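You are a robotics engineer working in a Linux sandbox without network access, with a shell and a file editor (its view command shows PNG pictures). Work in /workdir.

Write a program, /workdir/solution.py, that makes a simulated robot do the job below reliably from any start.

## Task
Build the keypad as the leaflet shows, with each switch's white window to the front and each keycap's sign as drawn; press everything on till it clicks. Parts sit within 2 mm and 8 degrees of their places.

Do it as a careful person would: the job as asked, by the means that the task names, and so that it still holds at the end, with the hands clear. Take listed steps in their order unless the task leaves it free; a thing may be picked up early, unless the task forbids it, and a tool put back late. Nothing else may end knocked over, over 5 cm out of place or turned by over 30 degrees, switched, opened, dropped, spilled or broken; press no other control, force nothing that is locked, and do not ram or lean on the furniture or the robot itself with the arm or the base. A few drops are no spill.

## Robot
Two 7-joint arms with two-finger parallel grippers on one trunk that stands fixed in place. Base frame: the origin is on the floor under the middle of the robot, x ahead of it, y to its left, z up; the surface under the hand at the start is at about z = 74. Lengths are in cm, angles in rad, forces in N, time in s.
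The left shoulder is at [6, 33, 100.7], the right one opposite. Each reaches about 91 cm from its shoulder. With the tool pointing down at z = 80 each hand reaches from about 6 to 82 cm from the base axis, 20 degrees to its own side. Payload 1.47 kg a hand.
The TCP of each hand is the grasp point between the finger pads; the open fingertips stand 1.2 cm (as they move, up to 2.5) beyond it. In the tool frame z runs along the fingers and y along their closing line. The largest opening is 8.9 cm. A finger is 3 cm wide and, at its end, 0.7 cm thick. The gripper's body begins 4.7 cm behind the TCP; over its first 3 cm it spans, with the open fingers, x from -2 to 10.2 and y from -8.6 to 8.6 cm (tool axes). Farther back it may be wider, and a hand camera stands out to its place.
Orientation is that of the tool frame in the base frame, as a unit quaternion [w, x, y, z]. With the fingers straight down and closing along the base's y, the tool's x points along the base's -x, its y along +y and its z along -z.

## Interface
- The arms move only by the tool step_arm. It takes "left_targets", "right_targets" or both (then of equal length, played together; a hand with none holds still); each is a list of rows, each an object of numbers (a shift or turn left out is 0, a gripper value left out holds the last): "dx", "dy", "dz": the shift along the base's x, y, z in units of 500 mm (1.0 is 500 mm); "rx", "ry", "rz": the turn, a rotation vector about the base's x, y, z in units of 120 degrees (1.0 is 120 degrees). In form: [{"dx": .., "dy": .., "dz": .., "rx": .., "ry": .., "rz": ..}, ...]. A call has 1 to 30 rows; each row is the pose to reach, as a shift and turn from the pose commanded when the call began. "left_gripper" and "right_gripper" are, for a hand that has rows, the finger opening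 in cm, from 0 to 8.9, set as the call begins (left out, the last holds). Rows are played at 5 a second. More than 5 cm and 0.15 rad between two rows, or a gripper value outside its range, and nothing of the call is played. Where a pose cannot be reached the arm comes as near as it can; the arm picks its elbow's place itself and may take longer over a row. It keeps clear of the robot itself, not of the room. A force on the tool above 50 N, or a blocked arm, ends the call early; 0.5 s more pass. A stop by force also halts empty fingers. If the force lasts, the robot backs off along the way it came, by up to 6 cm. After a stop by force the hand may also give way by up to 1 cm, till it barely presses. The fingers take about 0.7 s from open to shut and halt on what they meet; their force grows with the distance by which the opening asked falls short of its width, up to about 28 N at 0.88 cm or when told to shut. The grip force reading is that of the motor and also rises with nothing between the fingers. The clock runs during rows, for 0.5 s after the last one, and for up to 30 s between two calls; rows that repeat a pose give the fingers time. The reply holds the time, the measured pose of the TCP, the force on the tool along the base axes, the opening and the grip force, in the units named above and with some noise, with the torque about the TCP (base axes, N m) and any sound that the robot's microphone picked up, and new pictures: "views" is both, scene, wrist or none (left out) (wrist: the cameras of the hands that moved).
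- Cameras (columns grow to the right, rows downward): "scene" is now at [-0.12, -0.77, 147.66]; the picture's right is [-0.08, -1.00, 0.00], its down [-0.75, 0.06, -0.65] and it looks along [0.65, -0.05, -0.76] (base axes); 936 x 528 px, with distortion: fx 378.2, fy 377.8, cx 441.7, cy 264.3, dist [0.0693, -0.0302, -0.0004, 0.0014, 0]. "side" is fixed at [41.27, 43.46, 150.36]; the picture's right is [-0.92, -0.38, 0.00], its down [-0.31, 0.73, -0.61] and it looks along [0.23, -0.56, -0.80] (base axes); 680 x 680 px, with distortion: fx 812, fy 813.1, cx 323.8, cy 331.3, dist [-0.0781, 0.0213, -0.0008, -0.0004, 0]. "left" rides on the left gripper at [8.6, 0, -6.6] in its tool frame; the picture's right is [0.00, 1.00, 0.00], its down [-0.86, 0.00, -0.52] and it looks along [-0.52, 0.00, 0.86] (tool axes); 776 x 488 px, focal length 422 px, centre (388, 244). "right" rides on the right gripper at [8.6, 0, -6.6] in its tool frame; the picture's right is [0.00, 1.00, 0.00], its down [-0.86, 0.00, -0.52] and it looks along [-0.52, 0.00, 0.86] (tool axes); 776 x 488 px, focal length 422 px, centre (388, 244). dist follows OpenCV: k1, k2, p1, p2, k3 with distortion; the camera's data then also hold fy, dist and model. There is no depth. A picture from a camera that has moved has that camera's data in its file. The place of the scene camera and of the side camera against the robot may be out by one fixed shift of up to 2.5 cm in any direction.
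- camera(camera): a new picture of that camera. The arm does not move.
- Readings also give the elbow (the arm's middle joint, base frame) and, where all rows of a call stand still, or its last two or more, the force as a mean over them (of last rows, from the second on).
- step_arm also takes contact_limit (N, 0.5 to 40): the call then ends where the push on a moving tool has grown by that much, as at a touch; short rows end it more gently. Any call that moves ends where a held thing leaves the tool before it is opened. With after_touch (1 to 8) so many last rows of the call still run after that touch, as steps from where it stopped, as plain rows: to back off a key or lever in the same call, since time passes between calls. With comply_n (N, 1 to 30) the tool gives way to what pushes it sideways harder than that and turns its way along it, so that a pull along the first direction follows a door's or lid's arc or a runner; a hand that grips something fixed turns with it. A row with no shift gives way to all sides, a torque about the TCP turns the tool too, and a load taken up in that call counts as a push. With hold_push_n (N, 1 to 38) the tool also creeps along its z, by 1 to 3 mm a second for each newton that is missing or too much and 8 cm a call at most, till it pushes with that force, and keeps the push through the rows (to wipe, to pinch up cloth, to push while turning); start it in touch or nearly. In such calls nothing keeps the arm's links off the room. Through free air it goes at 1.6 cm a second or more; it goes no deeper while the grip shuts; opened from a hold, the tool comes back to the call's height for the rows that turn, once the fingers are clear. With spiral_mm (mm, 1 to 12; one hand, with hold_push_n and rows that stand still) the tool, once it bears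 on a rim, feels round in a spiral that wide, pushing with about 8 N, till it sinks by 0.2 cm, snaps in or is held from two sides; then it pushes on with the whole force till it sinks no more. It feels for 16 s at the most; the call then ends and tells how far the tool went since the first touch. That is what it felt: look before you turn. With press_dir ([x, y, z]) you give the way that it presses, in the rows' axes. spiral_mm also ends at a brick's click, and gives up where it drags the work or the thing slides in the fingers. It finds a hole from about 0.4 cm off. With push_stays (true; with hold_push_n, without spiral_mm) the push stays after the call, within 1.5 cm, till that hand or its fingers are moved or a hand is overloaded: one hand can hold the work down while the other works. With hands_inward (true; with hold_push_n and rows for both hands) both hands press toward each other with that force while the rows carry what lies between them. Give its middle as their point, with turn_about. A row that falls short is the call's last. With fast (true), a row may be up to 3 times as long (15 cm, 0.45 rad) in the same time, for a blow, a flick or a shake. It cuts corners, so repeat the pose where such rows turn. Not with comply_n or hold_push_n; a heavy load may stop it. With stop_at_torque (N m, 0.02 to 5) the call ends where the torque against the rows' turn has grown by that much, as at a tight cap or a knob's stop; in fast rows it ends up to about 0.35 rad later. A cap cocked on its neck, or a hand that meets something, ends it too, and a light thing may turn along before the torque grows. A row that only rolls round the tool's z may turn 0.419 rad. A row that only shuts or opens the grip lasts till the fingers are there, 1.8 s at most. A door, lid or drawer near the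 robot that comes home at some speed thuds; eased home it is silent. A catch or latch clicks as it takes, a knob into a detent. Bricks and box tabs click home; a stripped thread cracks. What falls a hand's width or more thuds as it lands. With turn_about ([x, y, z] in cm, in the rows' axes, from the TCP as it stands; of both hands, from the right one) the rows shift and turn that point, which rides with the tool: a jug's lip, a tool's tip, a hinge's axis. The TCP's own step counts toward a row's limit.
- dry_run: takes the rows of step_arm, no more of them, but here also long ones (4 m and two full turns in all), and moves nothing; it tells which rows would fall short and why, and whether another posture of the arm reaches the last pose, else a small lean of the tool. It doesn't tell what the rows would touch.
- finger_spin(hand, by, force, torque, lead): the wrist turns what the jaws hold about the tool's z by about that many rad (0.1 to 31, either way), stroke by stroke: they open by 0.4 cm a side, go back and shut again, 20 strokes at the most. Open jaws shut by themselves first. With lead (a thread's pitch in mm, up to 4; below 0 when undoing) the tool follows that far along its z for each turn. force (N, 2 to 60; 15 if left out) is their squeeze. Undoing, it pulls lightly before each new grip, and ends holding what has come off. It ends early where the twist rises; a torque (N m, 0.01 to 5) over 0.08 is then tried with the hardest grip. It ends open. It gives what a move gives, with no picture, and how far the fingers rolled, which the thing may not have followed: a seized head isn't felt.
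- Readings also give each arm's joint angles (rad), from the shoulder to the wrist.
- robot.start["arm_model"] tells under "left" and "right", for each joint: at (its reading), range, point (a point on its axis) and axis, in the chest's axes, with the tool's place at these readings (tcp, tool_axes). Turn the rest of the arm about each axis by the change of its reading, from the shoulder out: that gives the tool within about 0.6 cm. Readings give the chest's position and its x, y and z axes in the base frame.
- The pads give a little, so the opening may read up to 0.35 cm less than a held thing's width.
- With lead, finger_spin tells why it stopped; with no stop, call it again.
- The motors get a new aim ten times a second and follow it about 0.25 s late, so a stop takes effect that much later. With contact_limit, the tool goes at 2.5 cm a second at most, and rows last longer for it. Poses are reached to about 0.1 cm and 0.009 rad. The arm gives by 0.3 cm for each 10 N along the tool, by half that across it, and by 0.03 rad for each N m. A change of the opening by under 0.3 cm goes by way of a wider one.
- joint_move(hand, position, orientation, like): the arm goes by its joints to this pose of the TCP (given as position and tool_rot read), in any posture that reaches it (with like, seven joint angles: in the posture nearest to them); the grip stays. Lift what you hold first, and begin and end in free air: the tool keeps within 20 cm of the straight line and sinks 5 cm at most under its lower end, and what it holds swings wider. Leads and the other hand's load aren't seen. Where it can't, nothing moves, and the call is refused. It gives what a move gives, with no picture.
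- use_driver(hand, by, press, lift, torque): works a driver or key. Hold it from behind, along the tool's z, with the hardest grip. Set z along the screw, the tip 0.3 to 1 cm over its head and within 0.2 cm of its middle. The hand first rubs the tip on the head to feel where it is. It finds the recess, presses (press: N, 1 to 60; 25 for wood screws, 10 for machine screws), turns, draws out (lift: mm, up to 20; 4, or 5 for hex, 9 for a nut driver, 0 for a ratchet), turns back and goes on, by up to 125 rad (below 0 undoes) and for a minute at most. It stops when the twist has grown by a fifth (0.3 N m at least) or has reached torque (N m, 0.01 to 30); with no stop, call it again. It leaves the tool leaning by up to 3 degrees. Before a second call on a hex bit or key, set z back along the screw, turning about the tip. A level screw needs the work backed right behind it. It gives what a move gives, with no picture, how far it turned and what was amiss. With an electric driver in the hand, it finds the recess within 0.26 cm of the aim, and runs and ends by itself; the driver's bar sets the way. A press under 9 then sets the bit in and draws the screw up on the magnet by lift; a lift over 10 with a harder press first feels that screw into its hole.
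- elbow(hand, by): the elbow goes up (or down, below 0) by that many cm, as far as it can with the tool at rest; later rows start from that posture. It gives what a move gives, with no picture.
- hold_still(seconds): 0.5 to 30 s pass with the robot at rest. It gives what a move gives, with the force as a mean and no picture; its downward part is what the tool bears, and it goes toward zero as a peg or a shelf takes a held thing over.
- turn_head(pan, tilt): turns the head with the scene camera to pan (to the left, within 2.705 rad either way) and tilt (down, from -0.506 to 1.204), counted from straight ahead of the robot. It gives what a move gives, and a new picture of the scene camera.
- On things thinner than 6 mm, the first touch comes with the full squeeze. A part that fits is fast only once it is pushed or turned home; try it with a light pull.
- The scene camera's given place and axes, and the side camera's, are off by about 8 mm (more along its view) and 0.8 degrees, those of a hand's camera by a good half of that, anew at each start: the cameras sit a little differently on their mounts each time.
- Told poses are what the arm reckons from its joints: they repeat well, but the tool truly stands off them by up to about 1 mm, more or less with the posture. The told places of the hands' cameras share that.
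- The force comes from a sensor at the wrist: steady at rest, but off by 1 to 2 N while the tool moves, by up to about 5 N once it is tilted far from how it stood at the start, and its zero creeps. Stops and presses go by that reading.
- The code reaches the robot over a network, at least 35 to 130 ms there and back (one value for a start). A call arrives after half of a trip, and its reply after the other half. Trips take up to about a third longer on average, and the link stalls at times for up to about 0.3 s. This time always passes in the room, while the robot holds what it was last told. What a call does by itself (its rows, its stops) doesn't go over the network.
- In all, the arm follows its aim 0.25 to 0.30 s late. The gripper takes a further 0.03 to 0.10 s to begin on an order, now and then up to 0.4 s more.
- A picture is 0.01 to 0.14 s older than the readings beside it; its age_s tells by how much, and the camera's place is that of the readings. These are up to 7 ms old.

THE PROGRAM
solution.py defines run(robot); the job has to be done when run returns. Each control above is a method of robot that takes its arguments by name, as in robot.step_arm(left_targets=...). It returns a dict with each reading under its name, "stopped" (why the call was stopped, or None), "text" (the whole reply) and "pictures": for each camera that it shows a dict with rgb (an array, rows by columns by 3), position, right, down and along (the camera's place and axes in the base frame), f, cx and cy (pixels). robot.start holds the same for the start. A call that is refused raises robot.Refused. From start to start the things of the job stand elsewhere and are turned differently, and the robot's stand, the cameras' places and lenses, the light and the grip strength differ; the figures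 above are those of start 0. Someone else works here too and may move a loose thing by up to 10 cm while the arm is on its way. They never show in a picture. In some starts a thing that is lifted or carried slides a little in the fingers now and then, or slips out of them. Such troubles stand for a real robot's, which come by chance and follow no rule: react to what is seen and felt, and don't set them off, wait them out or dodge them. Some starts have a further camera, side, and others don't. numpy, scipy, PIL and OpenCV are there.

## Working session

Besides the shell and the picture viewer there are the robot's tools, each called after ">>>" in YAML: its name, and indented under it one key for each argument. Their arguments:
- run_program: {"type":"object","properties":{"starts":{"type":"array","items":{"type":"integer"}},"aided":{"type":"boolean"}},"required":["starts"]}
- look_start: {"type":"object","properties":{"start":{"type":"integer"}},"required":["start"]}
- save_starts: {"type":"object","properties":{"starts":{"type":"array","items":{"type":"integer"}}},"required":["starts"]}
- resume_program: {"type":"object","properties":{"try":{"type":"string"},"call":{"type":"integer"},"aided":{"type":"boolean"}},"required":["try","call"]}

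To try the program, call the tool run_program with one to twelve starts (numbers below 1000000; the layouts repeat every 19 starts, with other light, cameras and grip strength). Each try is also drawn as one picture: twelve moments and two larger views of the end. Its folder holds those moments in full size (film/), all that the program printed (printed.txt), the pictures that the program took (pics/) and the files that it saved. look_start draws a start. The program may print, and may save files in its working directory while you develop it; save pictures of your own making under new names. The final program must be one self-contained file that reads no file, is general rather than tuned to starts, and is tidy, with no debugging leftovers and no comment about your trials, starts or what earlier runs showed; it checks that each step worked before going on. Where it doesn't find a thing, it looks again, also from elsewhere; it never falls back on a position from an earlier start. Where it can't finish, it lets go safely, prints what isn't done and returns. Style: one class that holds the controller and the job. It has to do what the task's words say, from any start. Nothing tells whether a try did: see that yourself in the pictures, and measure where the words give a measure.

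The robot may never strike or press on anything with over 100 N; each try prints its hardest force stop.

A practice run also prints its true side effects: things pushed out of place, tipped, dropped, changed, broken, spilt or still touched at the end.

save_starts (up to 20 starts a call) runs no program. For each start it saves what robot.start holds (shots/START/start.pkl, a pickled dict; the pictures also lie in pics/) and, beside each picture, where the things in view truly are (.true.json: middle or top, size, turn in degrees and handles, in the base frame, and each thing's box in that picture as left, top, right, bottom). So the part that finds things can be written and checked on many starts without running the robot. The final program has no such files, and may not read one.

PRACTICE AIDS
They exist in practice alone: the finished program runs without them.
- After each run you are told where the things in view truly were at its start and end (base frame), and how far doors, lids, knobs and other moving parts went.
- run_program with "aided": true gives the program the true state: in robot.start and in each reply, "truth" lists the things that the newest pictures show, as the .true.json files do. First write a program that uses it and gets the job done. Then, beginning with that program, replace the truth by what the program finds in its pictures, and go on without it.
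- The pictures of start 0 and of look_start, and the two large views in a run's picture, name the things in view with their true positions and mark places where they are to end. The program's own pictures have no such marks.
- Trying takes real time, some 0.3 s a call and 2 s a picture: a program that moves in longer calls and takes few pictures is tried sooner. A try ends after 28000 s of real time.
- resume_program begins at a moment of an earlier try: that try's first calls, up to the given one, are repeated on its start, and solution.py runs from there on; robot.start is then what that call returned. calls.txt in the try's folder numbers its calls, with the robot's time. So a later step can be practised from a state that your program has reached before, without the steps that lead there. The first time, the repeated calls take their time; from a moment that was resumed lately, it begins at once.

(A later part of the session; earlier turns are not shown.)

>>> run_program:
  starts: [9,10,13,15]

```text
start 9: the program ran to its end; ended at 479 s after 388 calls; force stops 0; side effects: none; picture: runs/014_start9/film.png
truly, at the start (base frame, cm): key switch middle [66.7, 18.5, 75.8], turned -90.0 degrees; key switch middle [66.7, 15.3, 75.8], turned 0.0 degrees; key switch middle [66.7, 12.1, 75.8], turned -90.0 degrees; key switch middle [66.7, 8.9, 75.8], turned -90.0 degrees; key switch middle [60.7, 18.5, 75.8], turned -180.0 degrees; key switch middle [60.7, 15.3, 75.8], turned -90.0 degrees; key switch middle [60.7, 12.1, 75.8], turned 0.0 degrees; key switch middle [60.7, 8.9, 75.8], turned -90.0 degrees; blue screen middle [73.1, -17.0, 75.3], turned 19.0 degrees; blue keycap middle [62.7, -23.2, 75.2], turned -86.0 degrees; green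 keycap middle [56.9, -24.9, 75.2], turned 153.0 degrees; purple keycap middle [67.7, -19.0, 75.2], turned -10.0 degrees; red keycap middle [57.7, -14.8, 75.2], turned -80.0 degrees; white keycap middle [62.7, -14.8, 75.2], turned -95.0 degrees; yellow keycap middle [67.7, -14.8, 75.2], turned -174.0 degrees; orange keycap middle [57.7, -19.0, 75.2], turned -83.0 degrees
truly, at the end (base frame, cm): key switch middle [64.9, -0.2, 76.5], turned -90.0 degrees; key switch middle [64.9, 1.9, 76.5], turned -90.0 degrees; key switch middle [64.9, -2.3, 76.5], turned -90.0 degrees; key switch middle [60.9, -0.2, 76.5], turned -90.0 degrees; key switch middle [60.9, -4.4, 76.5], turned -90.0 degrees; key switch middle [60.9, -2.3, 76.5], turned -90.0 degrees; key switch middle [60.9, 1.9, 76.5], turned -90.0 degrees; key switch middle [64.9, -4.4, 76.5], turned -90.0 degrees; blue screen middle [68.8, -1.3, 76.6], turned -90.0 degrees; blue keycap middle [64.9, 1.9, 77.5], turned -90.0 degrees; green keycap middle [64.9, -0.2, 77.5], turned -90.0 degrees; purple keycap middle [64.9, -2.3, 77.5], turned -90.0 degrees; red keycap middle [64.9, -4.4, 77.5], turned -90.0 degrees; white keycap middle [60.9, 1.9, 77.5], turned -90.0 degrees; yellow keycap middle [60.9, -0.2, 77.5], turned -90.0 degrees; orange keycap middle [60.9, -2.3, 77.5], turned -90.0 degrees
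The keypad is built.

start 10: the program ran to its end; ended at 1250 s after 629 calls; force stops 0; side effects: none; picture: runs/014_start10/film.png
truly, at the start (base frame, cm): key switch middle [66.7, 18.5, 75.8], turned -90.0 degrees; key switch middle [66.7, 15.3, 75.8], turned 0.0 degrees; key switch middle [66.7, 12.1, 75.8], turned -90.0 degrees; key switch middle [66.7, 8.9, 75.8], turned -90.0 degrees; key switch middle [60.7, 18.5, 75.8], turned -180.0 degrees; key switch middle [60.7, 15.3, 75.8], turned -90.0 degrees; key switch middle [60.7, 12.1, 75.8], turned 0.0 degrees; key switch middle [60.7, 8.9, 75.8], turned -90.0 degrees; blue screen middle [67.9, 26.3, 75.0], turned -61.0 degrees; blue keycap middle [62.7, -23.2, 75.2], turned -86.0 degrees; green keycap middle [58.9, -22.3, 75.2], turned -96.0 degrees; purple keycap middle [67.7, -19.0, 75.2], turned -10.0 degrees; red keycap middle [59.4, -14.2, 75.2], turned 139.0 degrees; white keycap middle [63.7, -13.1, 75.2], turned 29.0 degrees; yellow keycap middle [67.7, -14.8, 75.2], turned -174.0 degrees; orange keycap middle [57.7, -19.0, 75.2], turned -83.0 degrees
truly, at the end (base frame, cm): key switch middle [64.9, -2.4, 76.5], turned -90.0 degrees; key switch middle [60.9, -2.4, 76.5], turned -90.0 degrees; key switch middle [64.9, -0.3, 76.5], turned -90.0 degrees; key switch middle [60.9, -0.3, 76.5], turned -90.0 degrees; key switch middle [60.9, -4.5, 76.5], turned -90.0 degrees; key switch middle [64.9, -4.5, 76.5], turned -90.0 degrees; key switch middle [64.9, 1.8, 76.5], turned -90.0 degrees; key switch middle [60.9, 1.8, 76.5], turned -90.0 degrees; blue screen middle [68.8, -1.3, 76.6], turned -89.0 degrees; blue keycap middle [62.7, -23.2, 75.2], turned -86.0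 degrees; green keycap middle [58.9, -22.3, 75.2], turned -96.0 degrees; purple keycap middle [67.7, -19.0, 75.2], turned -10.0 degrees; red keycap middle [65.1, -4.9, 77.7], turned -91.0 degrees; white keycap middle [63.7, -13.1, 75.2], turned 29.0 degrees; yellow keycap middle [67.7, -14.8, 75.2], turned -174.0 degrees; orange keycap middle [57.7, -19.0, 75.2], turned -83.0 degrees
the place for the switch is not where it was; looking again
the red keycap could not be fitted
Not in place: red keycap, purple keycap, green keycap, blue keycap, pink keycap, orange keycap, yellow keycap, white keycap, knob, knob

start 13: the program ran to its end; ended at 545 s after 400 calls; force stops 0; side effects: none; picture: runs/014_start13/film.png
truly, at the start (base frame, cm): key switch middle [61.7, 18.5, 75.8], turned -90.0 degrees; key switch middle [61.7, 15.3, 75.8], turned 0.0 degrees; key switch middle [61.7, 12.1, 75.8], turned -90.0 degrees; key switch middle [61.7, 8.9, 75.8], turned -90.0 degrees; key switch middle [55.7, 18.5, 75.8], turned -180.0 degrees; key switch middle [55.7, 15.3, 75.8], turned -90.0 degrees; key switch middle [55.7, 12.1, 75.8], turned 0.0 degrees; key switch middle [55.7, 8.9, 75.8], turned -90.0 degrees; blue screen middle [73.6, 4.4, 75.3], turned 19.0 degrees; blue keycap middle [57.7, -23.2, 75.2], turned -86.0 degrees; green keycap middle [52.7, -23.2, 75.2], turned -98.0 degrees; purple keycap middle [61.2, -19.1, 75.2], turned 170.0 degrees; red keycap middle [53.7, -13.0, 75.2], turned -176.0 degrees; white keycap middle [57.7, -14.8, 75.2], turned -95.0 degrees; yellow keycap middle [62.7, -14.8, 75.2], turned -174.0 degrees; orange keycap middle [52.7, -19.0, 75.2], turned -83.0 degrees
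truly, at the end (base frame, cm): key switch middle [59.9, -0.3, 76.5], turned -90.0 degrees; key switch middle [55.9, -2.4, 76.5], turned -90.0 degrees; key switch middle [59.9, -2.4, 76.5], turned -90.0 degrees; key switch middle [55.9, -0.3, 76.5], turned -90.0 degrees; key switch middle [55.9, -4.5, 76.5], turned -89.0 degrees; key switch middle [59.9, -4.5, 76.5], turned -90.0 degrees; key switch middle [55.9, 1.8, 76.5], turned -90.0 degrees; key switch middle [59.9, 1.8, 76.5], turned -90.0 degrees; blue screen middle [63.8, -1.3, 76.6], turned -90.0 degrees; blue keycap middle [59.9, 1.8, 77.5], turned -90.0 degrees; green keycap middle [59.9, -0.3, 77.5], turned -90.0 degrees; purple keycap middle [59.9, -2.4, 77.5], turned -90.0 degrees; red keycap middle [59.9, -4.5, 77.5], turned -91.0 degrees; white keycap middle [55.9, 1.8, 77.5], turned -91.0 degrees; yellow keycap middle [55.9, -0.3, 77.5], turned -91.0 degrees; orange keycap middle [55.9, -2.4, 77.5], turned -90.0 degrees
The keypad is built.

start 15: the program ran to its end; ended at 478 s after 381 calls; force stops 0; side effects: none; picture: runs/014_start15/film.png
truly, at the start (base frame, cm): key switch middle [61.7, 18.5, 75.8], turned -90.0 degrees; key switch middle [61.7, 15.3, 75.8], turned 0.0 degrees; key switch middle [61.7, 12.1, 75.8], turned -90.0 degrees; key switch middle [61.7, 8.9, 75.8], turned -90.0 degrees; key switch middle [55.7, 18.5, 75.8], turned -180.0 degrees; key switch middle [55.7, 15.3, 75.8], turned -90.0 degrees; key switch middle [55.7, 12.1, 75.8], turned 0.0 degrees; key switch middle [55.7, 8.9, 75.8], turned -90.0 degrees; blue screen middle [48.1, 16.9, 75.3], turned 65.0 degrees; blue keycap middle [57.7, -23.2, 75.2], turned -86.0 degrees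; green keycap middle [52.7, -23.2, 75.2], turned -98.0 degrees; purple keycap middle [62.7, -19.0, 75.2], turned -10.0 degrees; red keycap middle [52.7, -14.8, 75.2], turned -80.0 degrees; white keycap middle [57.7, -14.8, 75.2], turned -95.0 degrees; yellow keycap middle [64.7, -13.3, 75.2], turned -54.0 degrees; orange keycap middle [52.7, -19.0, 75.2], turned -83.0 degrees
truly, at the end (base frame, cm): key switch middle [59.9, -0.3, 76.5], turned -90.0 degrees; key switch middle [59.9, 1.8, 76.5], turned -90.0 degrees; key switch middle [59.9, -4.5, 76.5], turned -89.0 degrees; key switch middle [55.9, -0.3, 76.5], turned -90.0 degrees; key switch middle [55.9, -4.5, 76.5], turned -90.0 degrees; key switch middle [59.9, -2.4, 76.5], turned -90.0 degrees; key switch middle [55.9, 1.8, 76.5], turned -90.0 degrees; key switch middle [55.9, -2.4, 76.5], turned -90.0 degrees; blue screen middle [63.8, -1.3, 76.6], turned -90.0 degrees; blue keycap middle [59.9, 1.8, 77.5], turned -90.0 degrees; green keycap middle [59.9, -0.3, 77.5], turned -90.0 degrees; purple keycap middle [59.9, -2.4, 77.5], turned -90.0 degrees; red keycap middle [59.9, -4.5, 77.5], turned -90.0 degrees; white keycap middle [55.9, 1.8, 77.5], turned -89.0 degrees; yellow keycap middle [55.9, -0.3, 77.5], turned -90.0 degrees; orange keycap middle [55.9, -2.4, 77.5], turned -90.0 degrees
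The keypad is built.
```

```bash
cd /workdir; sed -n '/==== seat 9/,$p' runs/014_start10/log.txt | head -120; grep -n -B8 -A12 TROUBLE runs/014_start10/log.txt | head -60
```

```text
 239  340.0 ==== seat 9 cpu 58.43
 239  340.0 plan red keycap right cost 0.99 from [59.49 -14.05 74.70] 0.09 to [64.88 -4.26 77.07] 0.00 leans 0.09 0.00 own 0.68
 241  342.5    seen 0.98 [0.00 0.02 -0.00 -0.000 -0.000 0.002]
 243  344.9       settle [-0.03 0.00 -0.09 0.001 -0.003 0.003]
 244  345.6       settle [-0.02 -0.01 0.02 0.001 -0.003 0.003]
 245  346.6    gripped 1.81 [-0.50 -0.10 -0.30] [-0.02 -0.01 0.02 0.001 -0.003 0.003]
 249  356.1    in hand 0.93 [-0.05 0.00 -0.10 0.028 -0.008 -0.002] w 1.81
 249  356.1    follow body [0.09 -0.04 0.03 -0.000 -0.000 -0.002] 0.79
 250  357.3       press [-0.03 -0.02 0.78 0.001 -0.002 -0.006] [0.40 0.40 -0.20] 
 251  358.1       press [-0.02 0.12 0.63 -0.007 -0.002 0.004] [0.30 0.10 0.30] 
 252  358.9       press [-0.05 -0.07 0.31 0.004 0.007 -0.004] [0.20 -0.20 0.40] 
 253  359.7       press [0.02 -0.11 0.18 0.003 0.006 -0.004] [-0.10 -0.10 1.70] 
 254  360.5       press [0.03 -0.11 0.15 0.005 0.003 -0.004] [0.00 0.30 5.90] 
 255  361.3       press [0.01 -0.13 0.14 0.005 -0.000 -0.004] [0.80 0.20 7.80] 
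 256  362.1       eased [0.07 -0.13 0.18 0.001 0.007 -0.004] [-0.30 0.00 1.70] [-0.20 -0.01 -0.58]
 257  363.1       let go [0.07 -0.15 0.13 0.004 0.007 -0.004] [-0.60 -0.10 -0.30] 2.52
 261  373.1    follow body [-0.06 0.01 0.02 0.000 -0.000 0.001] 0.78
 261  373.1    seat shows red keycap 0.17 [0.02 0.30 0.06]
 263  374.4    follow body [-0.01 0.03 -0.00 0.000 -0.000 0.000] 0.76
 265  378.5    follow body [0.04 0.01 -0.01 0.000 -0.001 -0.002] 0.73
 267  382.6    follow body [0.03 -0.04 -0.02 -0.000 -0.000 0.002] 0.72
 267  382.6    examined red keycap 0.95 3 [65.16 -4.63 77.80] was [64.92 -4.29 77.64] tilt 15.01
 270  397.8    follow body [-0.05 0.00 0.04 -0.000 -0.000 0.001] 0.85
 270  397.8    seat shows red keycap 0.19 [0.03 0.29 0.06]
 272  399.0    follow body [0.00 -0.01 -0.01 -0.000 0.000 -0.000] 0.83
 274  403.1    follow body [0.01 0.05 -0.01 0.000 -0.001 -0.002] 0.82
 276  407.2    follow body [0.03 -0.06 -0.03 -0.000 -0.000 0.002] 0.77
 276  407.2    examined red keycap 0.94 3 [65.15 -4.64 77.81] was [65.11 -4.63 77.84] tilt 15.17
 279  423.7    follow body [-0.04 -0.01 0.03 -0.000 -0.000 -0.001] 0.84
 279  423.7    seat shows red keycap 0.21 [0.03 0.32 0.05]
 281  425.0    follow body [-0.01 0.04 0.02 -0.000 0.000 0.000] 0.83
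 283  429.1    follow body [0.04 0.00 -0.02 0.000 -0.001 -0.001] 0.82
 285  433.2    follow body [0.03 -0.03 -0.03 -0.000 -0.000 0.002] 0.76
 285  433.2    examined red keycap 0.94 3 [65.16 -4.64 77.81] was [65.11 -4.65 77.84] tilt 15.26
 288  448.8    follow body [-0.07 -0.01 0.05 -0.000 -0.000 -0.001] 0.85
 288  448.8    seat shows red keycap 0.21 [0.03 -0.35 0.04]
 290  450.1    follow body [-0.01 0.01 -0.02 -0.000 0.000 0.001] 0.84
 292  454.3    follow body [0.04 0.05 -0.01 0.000 -0.001 -0.002] 0.83
 294  458.4    follow body [0.02 -0.05 -0.03 -0.000 0.000 0.001] 0.75
 294  458.4    examined red keycap 0.94 3 [65.15 -4.64 77.79] was [65.09 -4.65 77.86] tilt 15.27
 297  474.4    follow body [-0.05 0.02 0.04 -0.000 -0.000 0.000] 0.84
 297  474.4    seat shows red keycap 0.19 [0.03 -0.34 0.04]
 299  475.8    follow body [-0.01 -0.02 -0.01 -0.000 0.000 0.000] 0.83
 301  479.9    follow body [0.03 0.04 -0.01 0.000 -0.001 -0.002] 0.83
 303  484.1    follow body [0.06 -0.03 -0.02 -0.000 -0.000 0.002] 0.78
 303  484.1    examined red keycap 0.94 3 [65.16 -4.64 77.79] was [65.10 -4.62 77.83] tilt 14.99
 306  499.8    follow body [-0.08 0.00 0.06 -0.000 -0.000 -0.000] 0.82
 306  499.8    seat shows red keycap 0.18 [0.02 0.29 0.06]
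 308  501.1    follow body [0.00 -0.00 -0.02 -0.000 0.000 0.001] 0.79
 310  505.3    follow body [0.03 0.02 0.01 0.000 -0.001 -0.002] 0.82
 312  509.4    follow body [0.03 -0.02 -0.06 -0.000 0.000 0.002] 0.77
 312  509.4    examined red keycap 0.95 3 [65.16 -4.64 77.81] was [65.08 -4.63 77.84] tilt 15.11
 315  526.0    follow body [-0.05 -0.00 0.05 -0.000 -0.000 -0.001] 0.85
 315  526.0    seat shows red keycap 0.22 [0.03 -0.35 0.04]
 317  527.5    follow body [0.01 0.02 0.01 0.000 -0.000 -0.001] 0.80
 317  527.5    follow tray [-0.06 0.25 0.10 0.000 -0.000 0.007] 0.93
 317  527.5    follow tray [0.06 0.44 0.02 0.000 -0.000 0.003] 0.96
 336  546.4 fixture 0.93 [63.71 13.72 75.69 -0.000 -0.000 -3.14]
 336  546.4 fixture 0.92 [74.13 16.00 75.71 0.000 0.000 0.001]
 336  546.4    noticed red keycap 0.82 0 [65.03 -4.71 77.54 0.000 0.001 0.008]
 339  556.9    follow body [0.01 -0.02 0.01 0.000 -0.000 0.001] 0.78
 341  561.1    follow body [0.02 0.02 -0.02 0.000 -0.001 -0.002] 0.77
 343  565.1    follow body [0.03 -0.03 -0.01 -0.000 -0.001 0.002] 0.72
 343  565.1    examined red keycap 0.94 3 [65.17 -4.64 77.82] was [65.03 -4.71 78.07] tilt 15.25
 346  580.7    follow body [-0.07 0.01 0.03 -0.000 -0.000 0.000] 0.86
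 346  580.7    seat shows red keycap 0.24 [0.04 -0.36 0.03]
 348  581.9    follow body [-0.01 0.01 -0.02 -0.000 0.000 0.000] 0.84
 350  586.1    follow body [0.03 0.02 0.00 0.000 -0.001 -0.002] 0.83
 352  590.2    follow body [0.04 -0.05 -0.03 -0.000 -0.000 0.002] 0.78
 352  590.2    examined red keycap 0.94 3 [65.15 -4.65 77.80] was [65.11 -4.64 77.85] tilt 15.18
 355  605.5    follow body [-0.06 0.04 0.06 -0.000 -0.000 0.000] 0.84
 355  605.5    seat shows red keycap 0.20 [0.03 -0.34 0.04]
 357  606.8    follow body [-0.01 -0.04 -0.01 -0.000 0.000 0.000] 0.81
 359  611.0    follow body [0.06 0.05 -0.01 0.000 -0.001 -0.002] 0.81
 361  615.1    follow body [0.02 -0.04 -0.04 -0.000 0.000 0.002] 0.75
 361  615.1    examined red keycap 0.93 3 [65.18 -4.66 77.80] was [65.10 -4.61 77.86] tilt 15.09
 364  629.9    follow body [-0.08 0.01 0.05 -0.000 -0.000 -0.000] 0.86
 364  629.9    seat shows red keycap 0.20 [0.02 -0.35 0.02]
 366  631.1    follow body [-0.01 -0.01 -0.00 -0.000 0.000 0.000] 0.83
 368  635.2    follow body [0.06 0.06 0.01 0.000 -0.001 -0.001] 0.83
 370  639.3    follow body [0.02 -0.06 -0.06 -0.000 -0.000 0.001] 0.80
 370  639.3    examined red keycap 0.94 3 [65.17 -4.66 77.79] was [65.10 -4.65 77.85] tilt 15.10
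 373  655.5    follow body [-0.07 0.01 0.06 -0.000 -0.000 -0.000] 0.84
 373  655.5    seat shows red keycap 0.18 [0.03 0.29 0.06]
 375  656.8    follow body [0.00 0.00 -0.02 -0.000 0.000 0.000] 0.83
 377  661.0    follow body [0.05 0.02 0.01 0.000 -0.001 -0.001] 0.83
 379  665.1    follow body [0.01 -0.02 -0.03 -0.000 0.000 0.002] 0.78
 379  665.1    examined red keycap 0.95 3 [65.17 -4.65 77.81] was [65.10 -4.65 77.86] tilt 15.13
 382  681.4    follow body [-0.06 0.01 0.04 -0.000 -0.000 -0.000] 0.85
 382  681.4    seat shows red keycap 0.18 [0.03 0.29 0.06]
 384  682.8    follow body [-0.01 -0.02 0.00 -0.000 0.000 0.000] 0.83
 386  686.9    follow body [0.04 0.01 -0.02 0.000 -0.001 -0.002] 0.83
 388  690.9    follow body [0.02 0.02 -0.05 -0.000 -0.000 0.002] 0.78
 388  690.9    examined red keycap 0.94 3 [65.16 -4.65 77.83] was [65.10 -4.64 77.86] tilt 15.29
 391  705.6    follow body [-0.05 -0.02 0.02 0.000 -0.001 -0.001] 0.85
 391  705.6    seat shows red keycap 0.22 [0.04 -0.33 0.04]
 393  707.0    follow body [0.03 -0.01 0.01 -0.000 -0.001 -0.000] 0.83
 395  711.1    follow body [0.01 0.03 0.01 0.000 -0.001 -0.000] 0.82
 397  715.2    follow body [0.04 -0.04 -0.05 -0.000 0.000 0.002] 0.78
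 397  715.2    examined red keycap 0.95 3 [65.17 -4.66 77.81] was [65.11 -4.67 77.85] tilt 15.21
 400  731.9    follow body [-0.07 0.04 0.08 0.000 -0.000 -0.001] 0.85
 400  731.9    seat shows red keycap 0.17 [0.03 0.26 0.07]
 402  733.1    follow body [0.01 -0.03 -0.01 -0.000 -0.000 0.000] 0.83
 404  737.2    follow body [0.03 0.04 -0.02 0.000 -0.001 -0.001] 0.82
 406  741.4    follow body [0.04 -0.04 -0.03 -0.000 -0.000 0.002] 0.75
 406  741.4    examined red keycap 0.95 3 [65.18 -4.66 77.81] was [65.10 -4.63 77.89] tilt 15.13
 409  756.9    follow body [-0.07 0.01 0.08 -0.000 -0.000 -0.001] 0.84
 409  756.9    seat shows red keycap 0.20 [0.03 -0.35 0.04]
 411  758.4    follow body [-0.01 0.02 -0.03 0.000 -0.000 -0.001] 0.80
 411  758.4    follow tray [-0.08 0.23 0.10 0.000 -0.000 0.006] 0.93
 411  758.4    follow tray [0.04 0.32 0.01 0.000 -0.000 0.001] 0.98
 430  777.5 fixture 0.92 [63.67 13.69 75.68 0.000 0.000 0.000]
 430  777.5 fixture 0.91 [74.09 15.97 75.70 0.000 0.000 0.001]
 430  777.5    noticed red keycap 0.83 0 [65.00 -4.75 77.53 0.000 0.001 -0.002]
 433  788.1    follow body [-0.00 -0.01 0.01 -0.000 -0.000 0.001] 0.77
 435  792.2    follow body [0.04 0.01 0.01 0.000 -0.001 -0.002] 0.77
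 437  796.3    follow body [0.03 -0.04 -0.05 -0.001 -0.001 0.002] 0.72
 437  796.3    examined red keycap 0.94 3 [65.17 -4.65 77.81] was [65.00 -4.75 78.06] tilt 15.35
 440  811.6    follow body [-0.08 0.04 0.07 0.000 -0.000 0.000] 0.85
 440  811.6    seat shows red keycap 0.23 [0.04 -0.36 0.03]
77-  81  115.5 ==== seat 3 cpu 28.80
78-  81  115.5 plan switch right cost 1.44 from [60.67 8.97 75.68] 0.01 to [64.87 -4.42 76.36] 0.00 leans 0.01 0.00 own 0.87
79-  84  122.0    follow tray [-0.02 0.23 0.21 -0.000 -0.001 0.006] 0.81
80-  84  122.0    seen 0.88 [-0.01 -0.01 -0.01 0.001 -0.000 -0.005]
81-  86  124.4       settle [-0.06 0.03 -0.08 -0.001 0.003 0.001]
82-  87  125.4    gripped 1.41 [-0.20 -0.20 -0.30] [-0.04 0.03 -0.08 0.002 0.000 0.001]
83-  90  128.8    in hand 0.79 [-0.03 -0.01 0.00 -0.009 0.011 -0.001] w 1.41
84-  90  128.8    follow body [0.04 -0.16 0.15 0.000 -0.002 0.008] 0.37
85:  90  128.8 TROUBLE the place for the switch is not where it was
86-  93  133.4    follow body [0.05 0.14 0.11 0.000 -0.000 0.006] 0.85
87-  95  137.0    in hand 0.76 [-0.02 0.01 0.02 0.011 0.006 -0.001] w 1.41
88-  95  137.0    follow tray [-0.00 -0.02 -0.08 -0.000 -0.001 0.001] 0.64
89-  96  138.3       press [-0.01 0.02 0.86 -0.003 0.002 -0.000] [-0.40 0.30 0.30] 
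90-  97  139.1       press [0.01 0.01 0.56 -0.003 0.002 -0.000] [-0.20 0.00 0.10] 
91-  98  139.9       press [0.02 -0.07 0.33 0.007 0.002 0.000] [0.10 0.70 0.20] 
92-  99  140.7       press [0.01 -0.04 0.13 0.007 0.000 0.000] [-0.20 0.50 0.20] 
93- 100  141.5       press [0.02 -0.01 0.05 0.007 0.002 0.000] [-1.00 0.00 3.30] 
94- 101  142.3       eased [0.02 -0.01 0.05 0.007 0.002 0.000] [0.10 0.60 1.00] [-0.00 0.00 -0.22]
95- 102  143.2       let go [0.02 -0.02 0.04 0.007 0.002 0.000] [-0.20 0.00 0.20] 2.29
96- 103  144.5 plan switch left cost 1.63 from [60.63 15.54 75.82] 0.01 to [64.94 -4.28 76.48] 0.00 leans 0.01 0.00 own 0.87
97- 106  150.4    follow tray [0.08 -0.20 -0.12 -0.000 0.001 -0.001] 0.69
```

View /workdir/runs/014_start10/film.png

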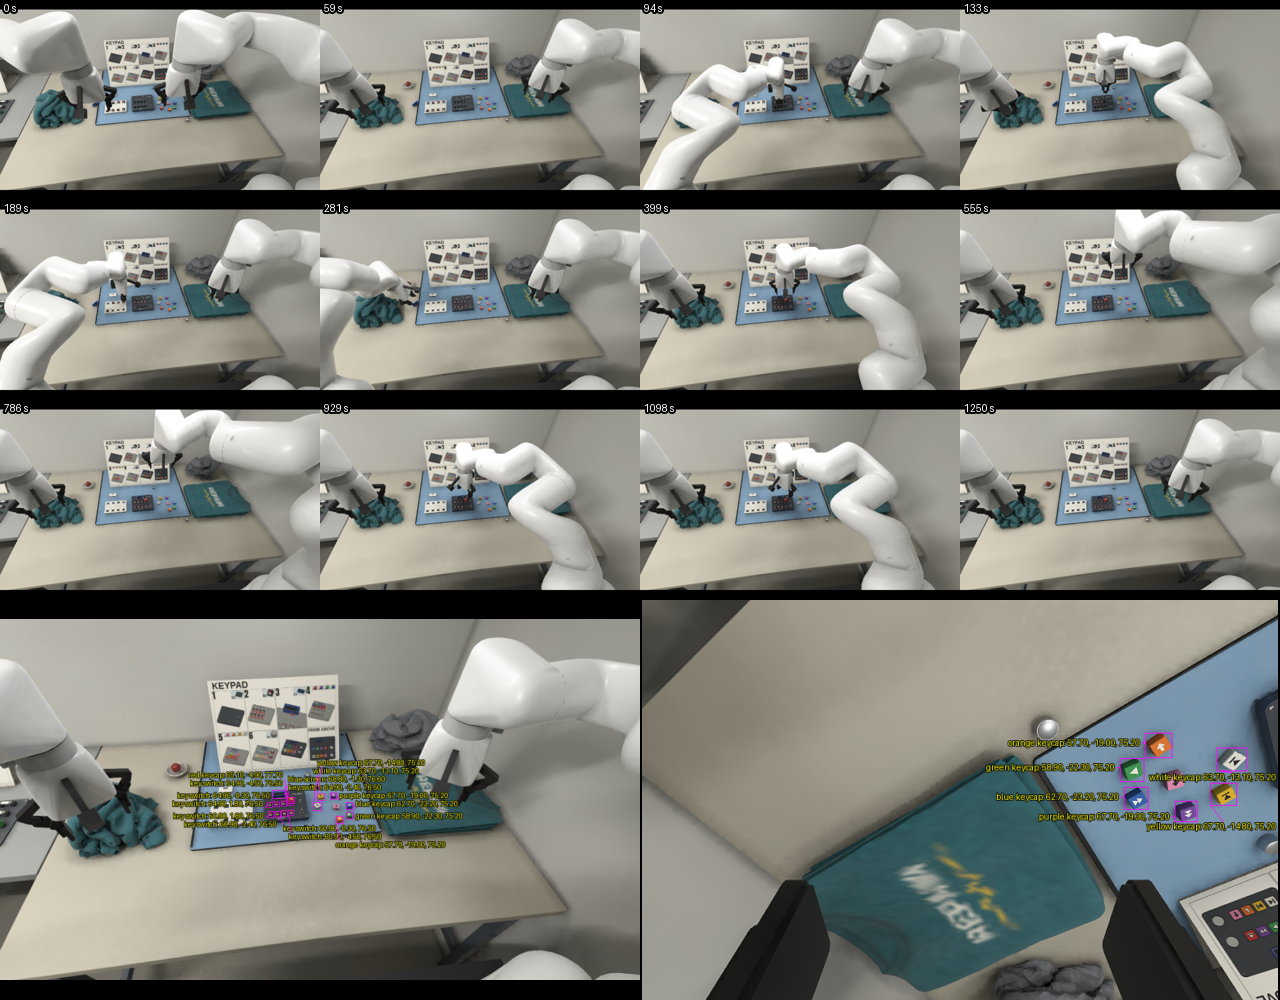

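```bash
cd /workdir && sed -n '1,76p' runs/014_start10/log.txt | grep -v "noticed"; sed -n '96,215p' runs/014_start10/log.txt | grep -v "settle\|eased"
```

```text
  18   14.1 body 0.83 [64.61 -3.19 76.34 0.000 0.000 -0.008]
  23   23.1 calibrated left [-0.06 0.09 -0.64 -0.001 0.007 -0.007] [64.72 -2.99 76.34 -0.000 0.000 -0.000] [0.87 0.88 0.91 0.88 0.85 0.79 0.86 0.87]
  28   32.9 calibrated right [-0.31 -0.20 0.50 0.002 0.006 -0.001] [64.75 -2.77 76.48 -0.000 -0.000 0.004] [0.94 0.93 0.91 0.93 0.78 0.74 0.84 0.73]
  28   32.9 fixture 0.78 [63.70 13.71 75.71 0.000 0.000 -0.000]
  28   32.9 fixture 0.93 [74.19 16.01 75.60 0.000 0.000 -0.000]
  28   32.9 ==== seat 0 cpu 26.82
  28   32.9 plan switch left cost 1.33 from [60.70 12.12 75.71] 0.02 to [64.93 1.92 76.41] 0.00 leans 0.02 0.00 own 0.81
  31   61.2    follow tray [-0.02 0.05 -0.02 -0.001 -0.000 0.001] 0.81
  31   61.2    seen 0.88 [0.01 0.01 -0.00 -0.001 -0.000 0.001]
  33   63.7       settle [-0.04 -0.03 0.00 0.001 0.000 0.003]
  34   64.7    gripped 1.36 [1.40 -0.20 0.50] [-0.03 -0.02 0.01 0.001 0.000 0.003]
  37   69.8    in hand 0.79 [-0.03 0.00 -0.02 0.006 0.009 -0.000] w 1.36
  37   69.8    follow body [-0.00 -0.07 -0.04 0.000 0.000 -0.003] 0.81
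  38   71.0       press [0.01 0.08 0.89 -0.001 0.004 0.003] [0.40 0.10 -0.10] 
  39   71.8       press [0.02 -0.07 0.64 -0.002 -0.008 -0.007] [-0.10 -0.20 -0.30] 
  40   72.6       press [-0.10 0.02 0.47 0.007 0.004 0.007] [0.00 0.10 0.10] 
  41   73.4       press [0.06 -0.02 0.14 -0.000 0.004 -0.003] [0.10 0.20 0.40] 
  42   74.2       press [0.08 -0.04 0.12 -0.001 0.004 -0.001] [-0.80 0.40 2.90] 
  43   75.0       NOTE heard: snap
  43   75.0       press [0.01 0.00 0.01 -0.002 0.000 -0.003] [-1.40 0.30 5.40] CLICK
  44   75.8       eased [0.02 -0.01 0.01 -0.000 0.002 -0.003] [0.20 -0.10 0.70] [-0.06 0.05 -0.37]
  45   76.8       let go [0.02 0.00 -0.00 -0.000 0.002 -0.003] [-0.10 0.10 0.10] 2.25
  46   78.0 ==== seat 1 cpu 27.60
  46   78.0 plan switch left cost 1.43 from [66.68 12.17 75.70] 0.02 to [64.94 -0.25 76.38] 0.00 leans 0.02 0.00 own 0.87
  48   81.6    follow tray [-0.04 0.02 -0.04 -0.001 -0.000 -0.000] 0.76
  48   81.6    seen 0.84 [0.00 0.01 -0.01 -0.001 -0.000 0.007]
  50   84.3       settle [-0.01 0.02 0.03 0.001 -0.006 0.001]
  51   85.3    gripped 1.41 [0.80 -0.10 0.20] [0.02 0.03 0.03 0.002 -0.004 0.001]
  54   88.7    in hand 0.72 [-0.03 0.01 -0.03 -0.002 0.009 0.000] w 1.41
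  54   88.7    follow body [-0.06 0.02 -0.00 -0.001 -0.000 0.001] 0.86
  55   89.9       press [0.04 0.02 0.90 -0.004 -0.004 0.000] [0.10 -0.20 0.20] 
  56   90.7       press [-0.00 -0.00 0.59 0.005 -0.004 0.002] [0.10 0.00 -0.10] 
  57   91.5       press [-0.01 -0.03 0.39 -0.002 0.006 0.000] [0.10 0.20 0.30] 
  58   92.2       press [0.03 0.01 0.10 -0.001 0.005 0.000] [0.40 1.40 1.20] 
  59   93.0       press [0.04 0.01 0.08 -0.002 0.003 -0.001] [-0.30 1.80 3.00] 
  60   93.8       NOTE heard: snap
  60   93.8       press [0.04 0.06 -0.01 -0.005 0.000 -0.001] [-0.10 0.80 5.40] CLICK
  61   94.6       eased [0.05 0.05 -0.01 -0.002 0.003 -0.001] [0.70 0.60 0.60] [-0.11 0.12 -0.35]
  62   95.6       let go [0.04 0.05 -0.01 -0.002 0.003 -0.001] [-0.10 -0.10 0.10] 2.29
  63   96.8 ==== seat 2 cpu 28.25
  63   96.8 plan switch left cost 1.43 from [66.65 18.58 75.65] 0.03 to [64.88 -2.33 76.37] 0.00 leans 0.03 0.00 own 0.87
  65   99.0    follow tray [0.01 -0.03 0.03 -0.000 -0.000 -0.000] 0.80
  65   99.0    seen 0.81 [-0.00 0.02 -0.01 -0.000 0.000 0.009]
  67  101.4       settle [-0.02 -0.01 -0.09 -0.007 -0.002 -0.002]
  68  102.2       settle [0.01 -0.02 0.04 0.002 -0.005 -0.002]
  69  103.4    gripped 1.41 [0.20 -0.30 0.10] [0.01 0.01 0.03 0.002 -0.005 -0.002]
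  72  107.4    in hand 0.70 [-0.02 0.01 -0.02 -0.004 0.007 0.001] w 1.41
  72  107.4    follow body [-0.01 0.02 -0.01 -0.000 -0.000 0.001] 0.80
  73  108.5       press [0.01 0.03 0.92 0.002 -0.005 0.003] [0.00 -0.10 0.20] 
  74  109.3       press [-0.02 -0.06 0.62 0.001 0.005 -0.006] [0.30 -0.10 -0.20] 
  75  110.1       press [-0.01 0.08 0.40 -0.008 0.007 0.003] [0.00 -0.20 -0.30] 
  76  110.9       press [0.03 0.06 0.13 -0.008 0.004 0.003] [0.70 0.10 0.40] 
  77  111.7       press [0.05 0.02 0.11 -0.008 0.004 0.003] [-0.10 0.40 2.60] 
  78  112.5       NOTE heard: snap
  78  112.5       press [0.04 0.03 -0.00 -0.010 0.002 0.003] [-0.20 0.30 5.10] CLICK
  79  113.3       eased [0.05 0.03 -0.00 -0.008 0.004 0.003] [-0.20 0.50 2.00] [-0.09 0.11 -0.35]
  80  114.3       let go [0.04 0.03 -0.02 -0.008 0.004 0.003] [0.10 -0.40 0.20] 2.29
 103  144.5 plan switch left cost 1.63 from [60.63 15.54 75.82] 0.01 to [64.94 -4.28 76.48] 0.00 leans 0.01 0.00 own 0.87
 106  150.4    follow tray [0.08 -0.20 -0.12 -0.000 0.001 -0.001] 0.69
 106  150.4    seen 0.85 [-0.01 0.03 -0.01 -0.001 0.000 -0.023]
 109  153.9    gripped 1.41 [0.20 0.10 0.50] [-0.04 0.04 -0.05 -0.006 0.009 -0.006]
 112  157.8    in hand 0.71 [-0.03 0.00 -0.01 -0.005 -0.004 0.001] w 1.41
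 112  157.8    follow body [-0.02 -0.14 -0.13 -0.000 -0.000 -0.006] 0.78
 113  158.9       press [-0.09 0.02 0.87 -0.003 0.007 -0.003] [0.20 -0.20 -0.10] 
 114  159.8       press [0.08 -0.03 0.63 0.006 -0.003 -0.003] [0.10 0.00 -0.10] 
 115  160.5       press [-0.01 -0.01 0.40 -0.004 -0.004 0.007] [0.10 -0.50 -0.20] 
 116  161.3       press [-0.02 0.05 0.15 -0.004 -0.001 0.007] [0.30 -0.10 0.20] 
 117  162.1       press [0.03 0.01 0.13 -0.004 -0.004 0.007] [-0.80 0.30 3.80] 
 118  163.0       NOTE heard: snap
 118  163.0       press [-0.00 0.03 0.04 -0.004 -0.004 0.007] [-0.40 0.50 4.80] CLICK
 120  164.8       let go [-0.01 0.03 -0.01 -0.004 -0.001 0.007] [0.00 -0.20 0.40] 2.29
 121  166.0 ==== seat 4 cpu 31.57
 121  166.0 plan switch left cost 1.31 from [60.73 8.94 75.69] 0.00 to [60.91 1.87 76.35] 0.00 leans 0.00 0.00 own 0.81
 123  168.0    follow tray [-0.01 0.05 -0.06 -0.000 0.000 -0.001] 0.70
 123  168.0    seen 0.84 [0.00 -0.01 -0.00 -0.000 0.000 -0.007]
 126  171.5    gripped 1.41 [-0.90 0.10 0.70] [0.03 0.04 -0.05 -0.005 0.003 -0.005]
 129  176.3    in hand 0.81 [-0.03 0.00 -0.04 0.001 0.010 -0.000] w 1.41
 129  176.3    follow body [0.05 -0.06 0.05 0.000 -0.000 0.000] 0.75
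 130  177.4       press [0.02 -0.02 0.92 0.003 -0.004 0.002] [0.00 -0.20 -0.40] 
 131  178.2       press [-0.02 0.10 0.65 -0.007 -0.002 -0.004] [0.00 -0.10 -0.20] 
 132  179.2       press [0.01 -0.04 0.41 0.003 0.004 0.002] [0.20 -0.10 -0.30] 
 133  180.0       press [0.00 -0.01 0.14 0.003 -0.004 -0.006] [0.50 -0.10 0.10] 
 134  180.8       press [0.04 -0.00 0.08 0.001 -0.006 -0.004] [-0.60 0.30 2.80] 
 135  181.7       NOTE heard: snap
 135  181.7       press [0.03 0.01 -0.02 0.001 -0.006 -0.004] [-0.90 1.10 5.40] CLICK
 137  183.9       let go [0.02 0.02 -0.05 0.003 -0.002 -0.004] [0.30 0.00 0.20] 2.29
 138  185.1 ==== seat 5 cpu 32.22
 138  185.1 plan switch left cost 1.45 from [66.70 8.92 75.63] 0.02 to [60.95 -0.29 76.39] 0.00 leans 0.02 0.00 own 0.87
 140  188.7    follow tray [-0.02 -0.01 -0.00 -0.001 0.000 -0.000] 0.72
 140  188.7    seen 0.83 [0.01 0.11 -0.01 -0.000 -0.000 -0.012]
 143  192.3    gripped 1.41 [0.00 0.00 0.30] [0.05 0.04 -0.02 0.001 -0.003 -0.002]
 146  195.5    in hand 0.74 [-0.04 0.01 -0.03 0.005 0.009 -0.000] w 1.41
 146  195.5    follow body [-0.08 0.05 -0.01 -0.001 0.001 0.001] 0.82
 147  196.7       press [0.09 0.08 0.90 -0.002 -0.000 0.007] [0.00 -0.30 -0.10] 
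 148  197.5       press [-0.03 -0.01 0.56 -0.002 -0.000 -0.001] [0.00 -0.20 -0.10] 
 149  198.3       press [-0.06 -0.02 0.38 0.008 -0.002 -0.001] [0.10 -0.40 0.00] 
 150  199.1       press [0.01 0.04 0.19 0.008 -0.002 -0.001] [0.60 0.80 0.50] 
 151  199.9       press [0.03 0.02 0.03 0.008 -0.002 -0.001] [-0.40 1.40 3.50] 
 152  200.7       NOTE heard: snap
 152  200.7       press [0.01 0.08 -0.05 0.006 -0.003 -0.001] [-0.80 2.50 4.90] CLICK
 154  202.5       let go [0.00 0.08 -0.06 0.006 -0.000 -0.001] [0.30 0.10 0.20] 2.31
 155  203.7 ==== seat 6 cpu 32.86
 155  203.7 plan switch left cost 1.50 from [66.71 15.42 75.63] 0.03 to [60.88 -2.34 76.38] 0.00 leans 0.03 0.00 own 0.87
 157  207.2    follow tray [-0.01 -0.08 0.03 0.000 -0.000 -0.005] 0.82
 157  207.2    seen 0.86 [-0.05 -0.00 -0.01 -0.001 -0.001 0.002]
 161  211.6    gripped 1.41 [0.10 0.20 0.30] [0.05 -0.02 -0.00 0.003 0.002 0.003]
 164  216.7    in hand 0.73 [-0.05 0.00 -0.03 -0.001 0.001 -0.000] w 1.41
 164  216.7    follow body [-0.01 -0.01 -0.01 -0.001 0.001 -0.001] 0.80
 165  217.9       press [0.02 0.06 0.83 0.004 0.003 0.002] [0.20 -0.10 0.20] 
 166  218.7       press [0.02 -0.06 0.70 -0.009 -0.007 -0.009] [0.30 0.00 0.10] 
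 167  219.5       press [-0.04 0.06 0.40 0.007 0.006 0.005] [0.40 -0.20 0.10] 
 168  220.3       press [0.06 0.01 0.11 -0.003 -0.002 -0.003] [0.50 1.00 0.60] 
 169  221.1       press [0.07 0.01 0.10 -0.003 -0.002 -0.003] [-0.50 1.30 2.80] 
 170  221.9       NOTE heard: snap
 170  221.9       press [0.04 0.06 0.01 -0.006 -0.004 -0.003] [-0.40 0.80 5.30] CLICK
 172  223.7       let go [0.05 0.06 0.00 -0.003 0.001 -0.003] [0.10 0.20 0.20] 2.29
 173  224.9 ==== seat 7 cpu 33.49
 173  224.9 plan switch left cost 1.62 from [60.67 18.52 75.67] 0.02 to [60.88 -4.44 76.37] 0.00 leans 0.02 0.00 own 0.87
 175  228.4    follow tray [-0.00 -0.00 0.03 -0.001 -0.001 -0.000] 0.88
 175  228.4    seen 0.86 [-0.00 0.01 -0.01 0.001 -0.000 0.003]
 178  231.8    gripped 1.41 [0.30 0.00 0.30] [-0.04 0.08 -0.07 -0.005 0.000 0.004]
 181  236.8    in hand 0.89 [-0.03 -0.00 -0.00 0.005 -0.000 -0.000] w 1.41
 181  236.8    follow body [0.05 -0.07 0.05 0.001 0.000 -0.000] 0.86
 182  238.1       press [0.00 0.04 0.80 0.001 0.005 0.001] [-0.40 0.00 -0.20] 
 183  238.9       press [0.02 -0.06 0.61 -0.000 -0.002 -0.001] [-0.20 0.20 -0.30] 
 184  239.7       press [0.05 0.06 0.37 -0.000 -0.002 -0.001] [-0.40 0.10 -0.20] 
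 185  240.5       press [-0.04 0.03 0.10 -0.001 -0.003 -0.002] [0.30 -0.90 0.40] 
 186  241.3       NOTE heard: snap
 186  241.3       press [-0.01 -0.02 0.01 -0.000 -0.002 0.001] [-0.50 -0.30 3.90] CLICK
 188  243.1       let go [-0.01 -0.02 -0.02 -0.001 -0.003 0.001] [0.00 0.10 0.40] 2.29
 189  244.3 ==== seat 8 cpu 34.08
 192  252.8    follow tray [0.03 0.03 0.02 -0.000 -0.000 0.001] 0.99
 192  252.8    follow tray [0.04 0.02 -0.01 -0.000 0.000 0.002] 0.97
 196  260.6    follow tray [-0.00 -0.03 -0.03 -0.000 -0.000 -0.001] 0.93
 196  260.6    follow tray [-0.03 -0.06 0.02 0.000 0.000 -0.001] 0.94
 196  260.6    examined screen 0.88 3 [67.88 26.28 74.99] was [68.22 26.49 74.16] tilt 22.73
 196  260.6 plan screen left cost 5.69 from [67.92 26.23 74.86] 22.73 to [55.90 5.70 75.41] 0.00 leans 21.98 5.00 own 1.33
 199  283.0    seen 0.88 [0.02 0.04 -0.02 -0.002 0.002 -0.004]
 202  286.3    gripped 3.99 [0.40 0.50 0.50] [-0.06 -0.02 -0.05 -0.006 0.005 -0.005]
 205  290.6    in hand 0.96 [0.02 -0.00 0.07 0.000 0.010 0.002] w 3.99
 206  291.5       press [-0.02 0.07 1.14 -0.000 0.001 -0.004] [-0.20 0.00 0.20] 
 207  292.3       press [-0.00 -0.04 0.94 0.000 0.001 0.008] [0.00 0.10 0.00] 
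 208  293.1       press [0.02 0.03 0.63 -0.002 -0.009 -0.004] [-0.10 0.20 0.00] 
 209  293.9       press [-0.02 -0.06 0.41 0.000 0.003 0.008] [-0.40 0.20 -0.20] 
 210  294.6       press [-0.05 -0.01 0.16 0.000 0.003 0.008] [-0.10 0.40 0.30] 
 211  295.4       press [-0.02 -0.02 0.06 0.000 0.003 0.008] [-1.90 1.10 4.20] 
 213  297.2       let go [-0.02 -0.02 0.06 0.000 0.003 0.008] [0.10 0.30 0.30] 4.87
 220  306.9    follow body [-0.07 -0.01 -0.01 -0.001 -0.001 0.000] 0.82
 220  306.9    examined screen 0.90 3 [55.53 5.66 75.27] was [55.90 5.70 75.56] tilt 25.90
 220  306.9 plan screen right cost 2.09 from [55.60 5.66 75.13] 25.90 to [68.76 -1.36 76.42] 0.00 leans 25.90 0.00 own 0.70
 224  324.1    seen 0.82 [-0.01 0.20 0.11 0.002 -0.003 -0.000]
 227  328.0    gripped 3.99 [-0.30 0.10 1.90] [-0.02 -0.04 0.01 -0.001 0.001 0.006]
 230  331.6    in hand 0.96 [0.07 -0.00 -0.01 0.017 -0.005 -0.004] w 3.99
 230  331.6    follow body [0.01 0.25 0.05 0.001 -0.000 0.007] 0.89
 231  332.6       press [-0.01 0.02 1.12 -0.003 0.001 0.002] [-0.10 -0.30 0.10] 
 232  333.4       press [0.01 0.03 0.93 -0.003 0.001 -0.006] [0.10 -0.10 0.60] 
 233  334.2       press [-0.03 -0.05 0.73 0.007 0.001 0.002] [0.00 -0.10 0.40] 
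 234  335.0       press [-0.01 0.05 0.36 -0.005 0.001 0.002] [-0.20 -0.50 0.60] 
 235  335.8       press [-0.00 0.05 0.20 -0.003 0.001 0.002] [0.00 -0.40 1.40] 
 236  336.6       NOTE heard: snap
 236  336.6       press [-0.01 0.01 0.07 -0.005 -0.003 0.002] [-1.50 -0.20 4.20] CLICK
 238  338.8       let go [-0.01 0.01 0.06 -0.003 -0.001 -0.002] [-0.20 -0.20 0.00] 4.87
```

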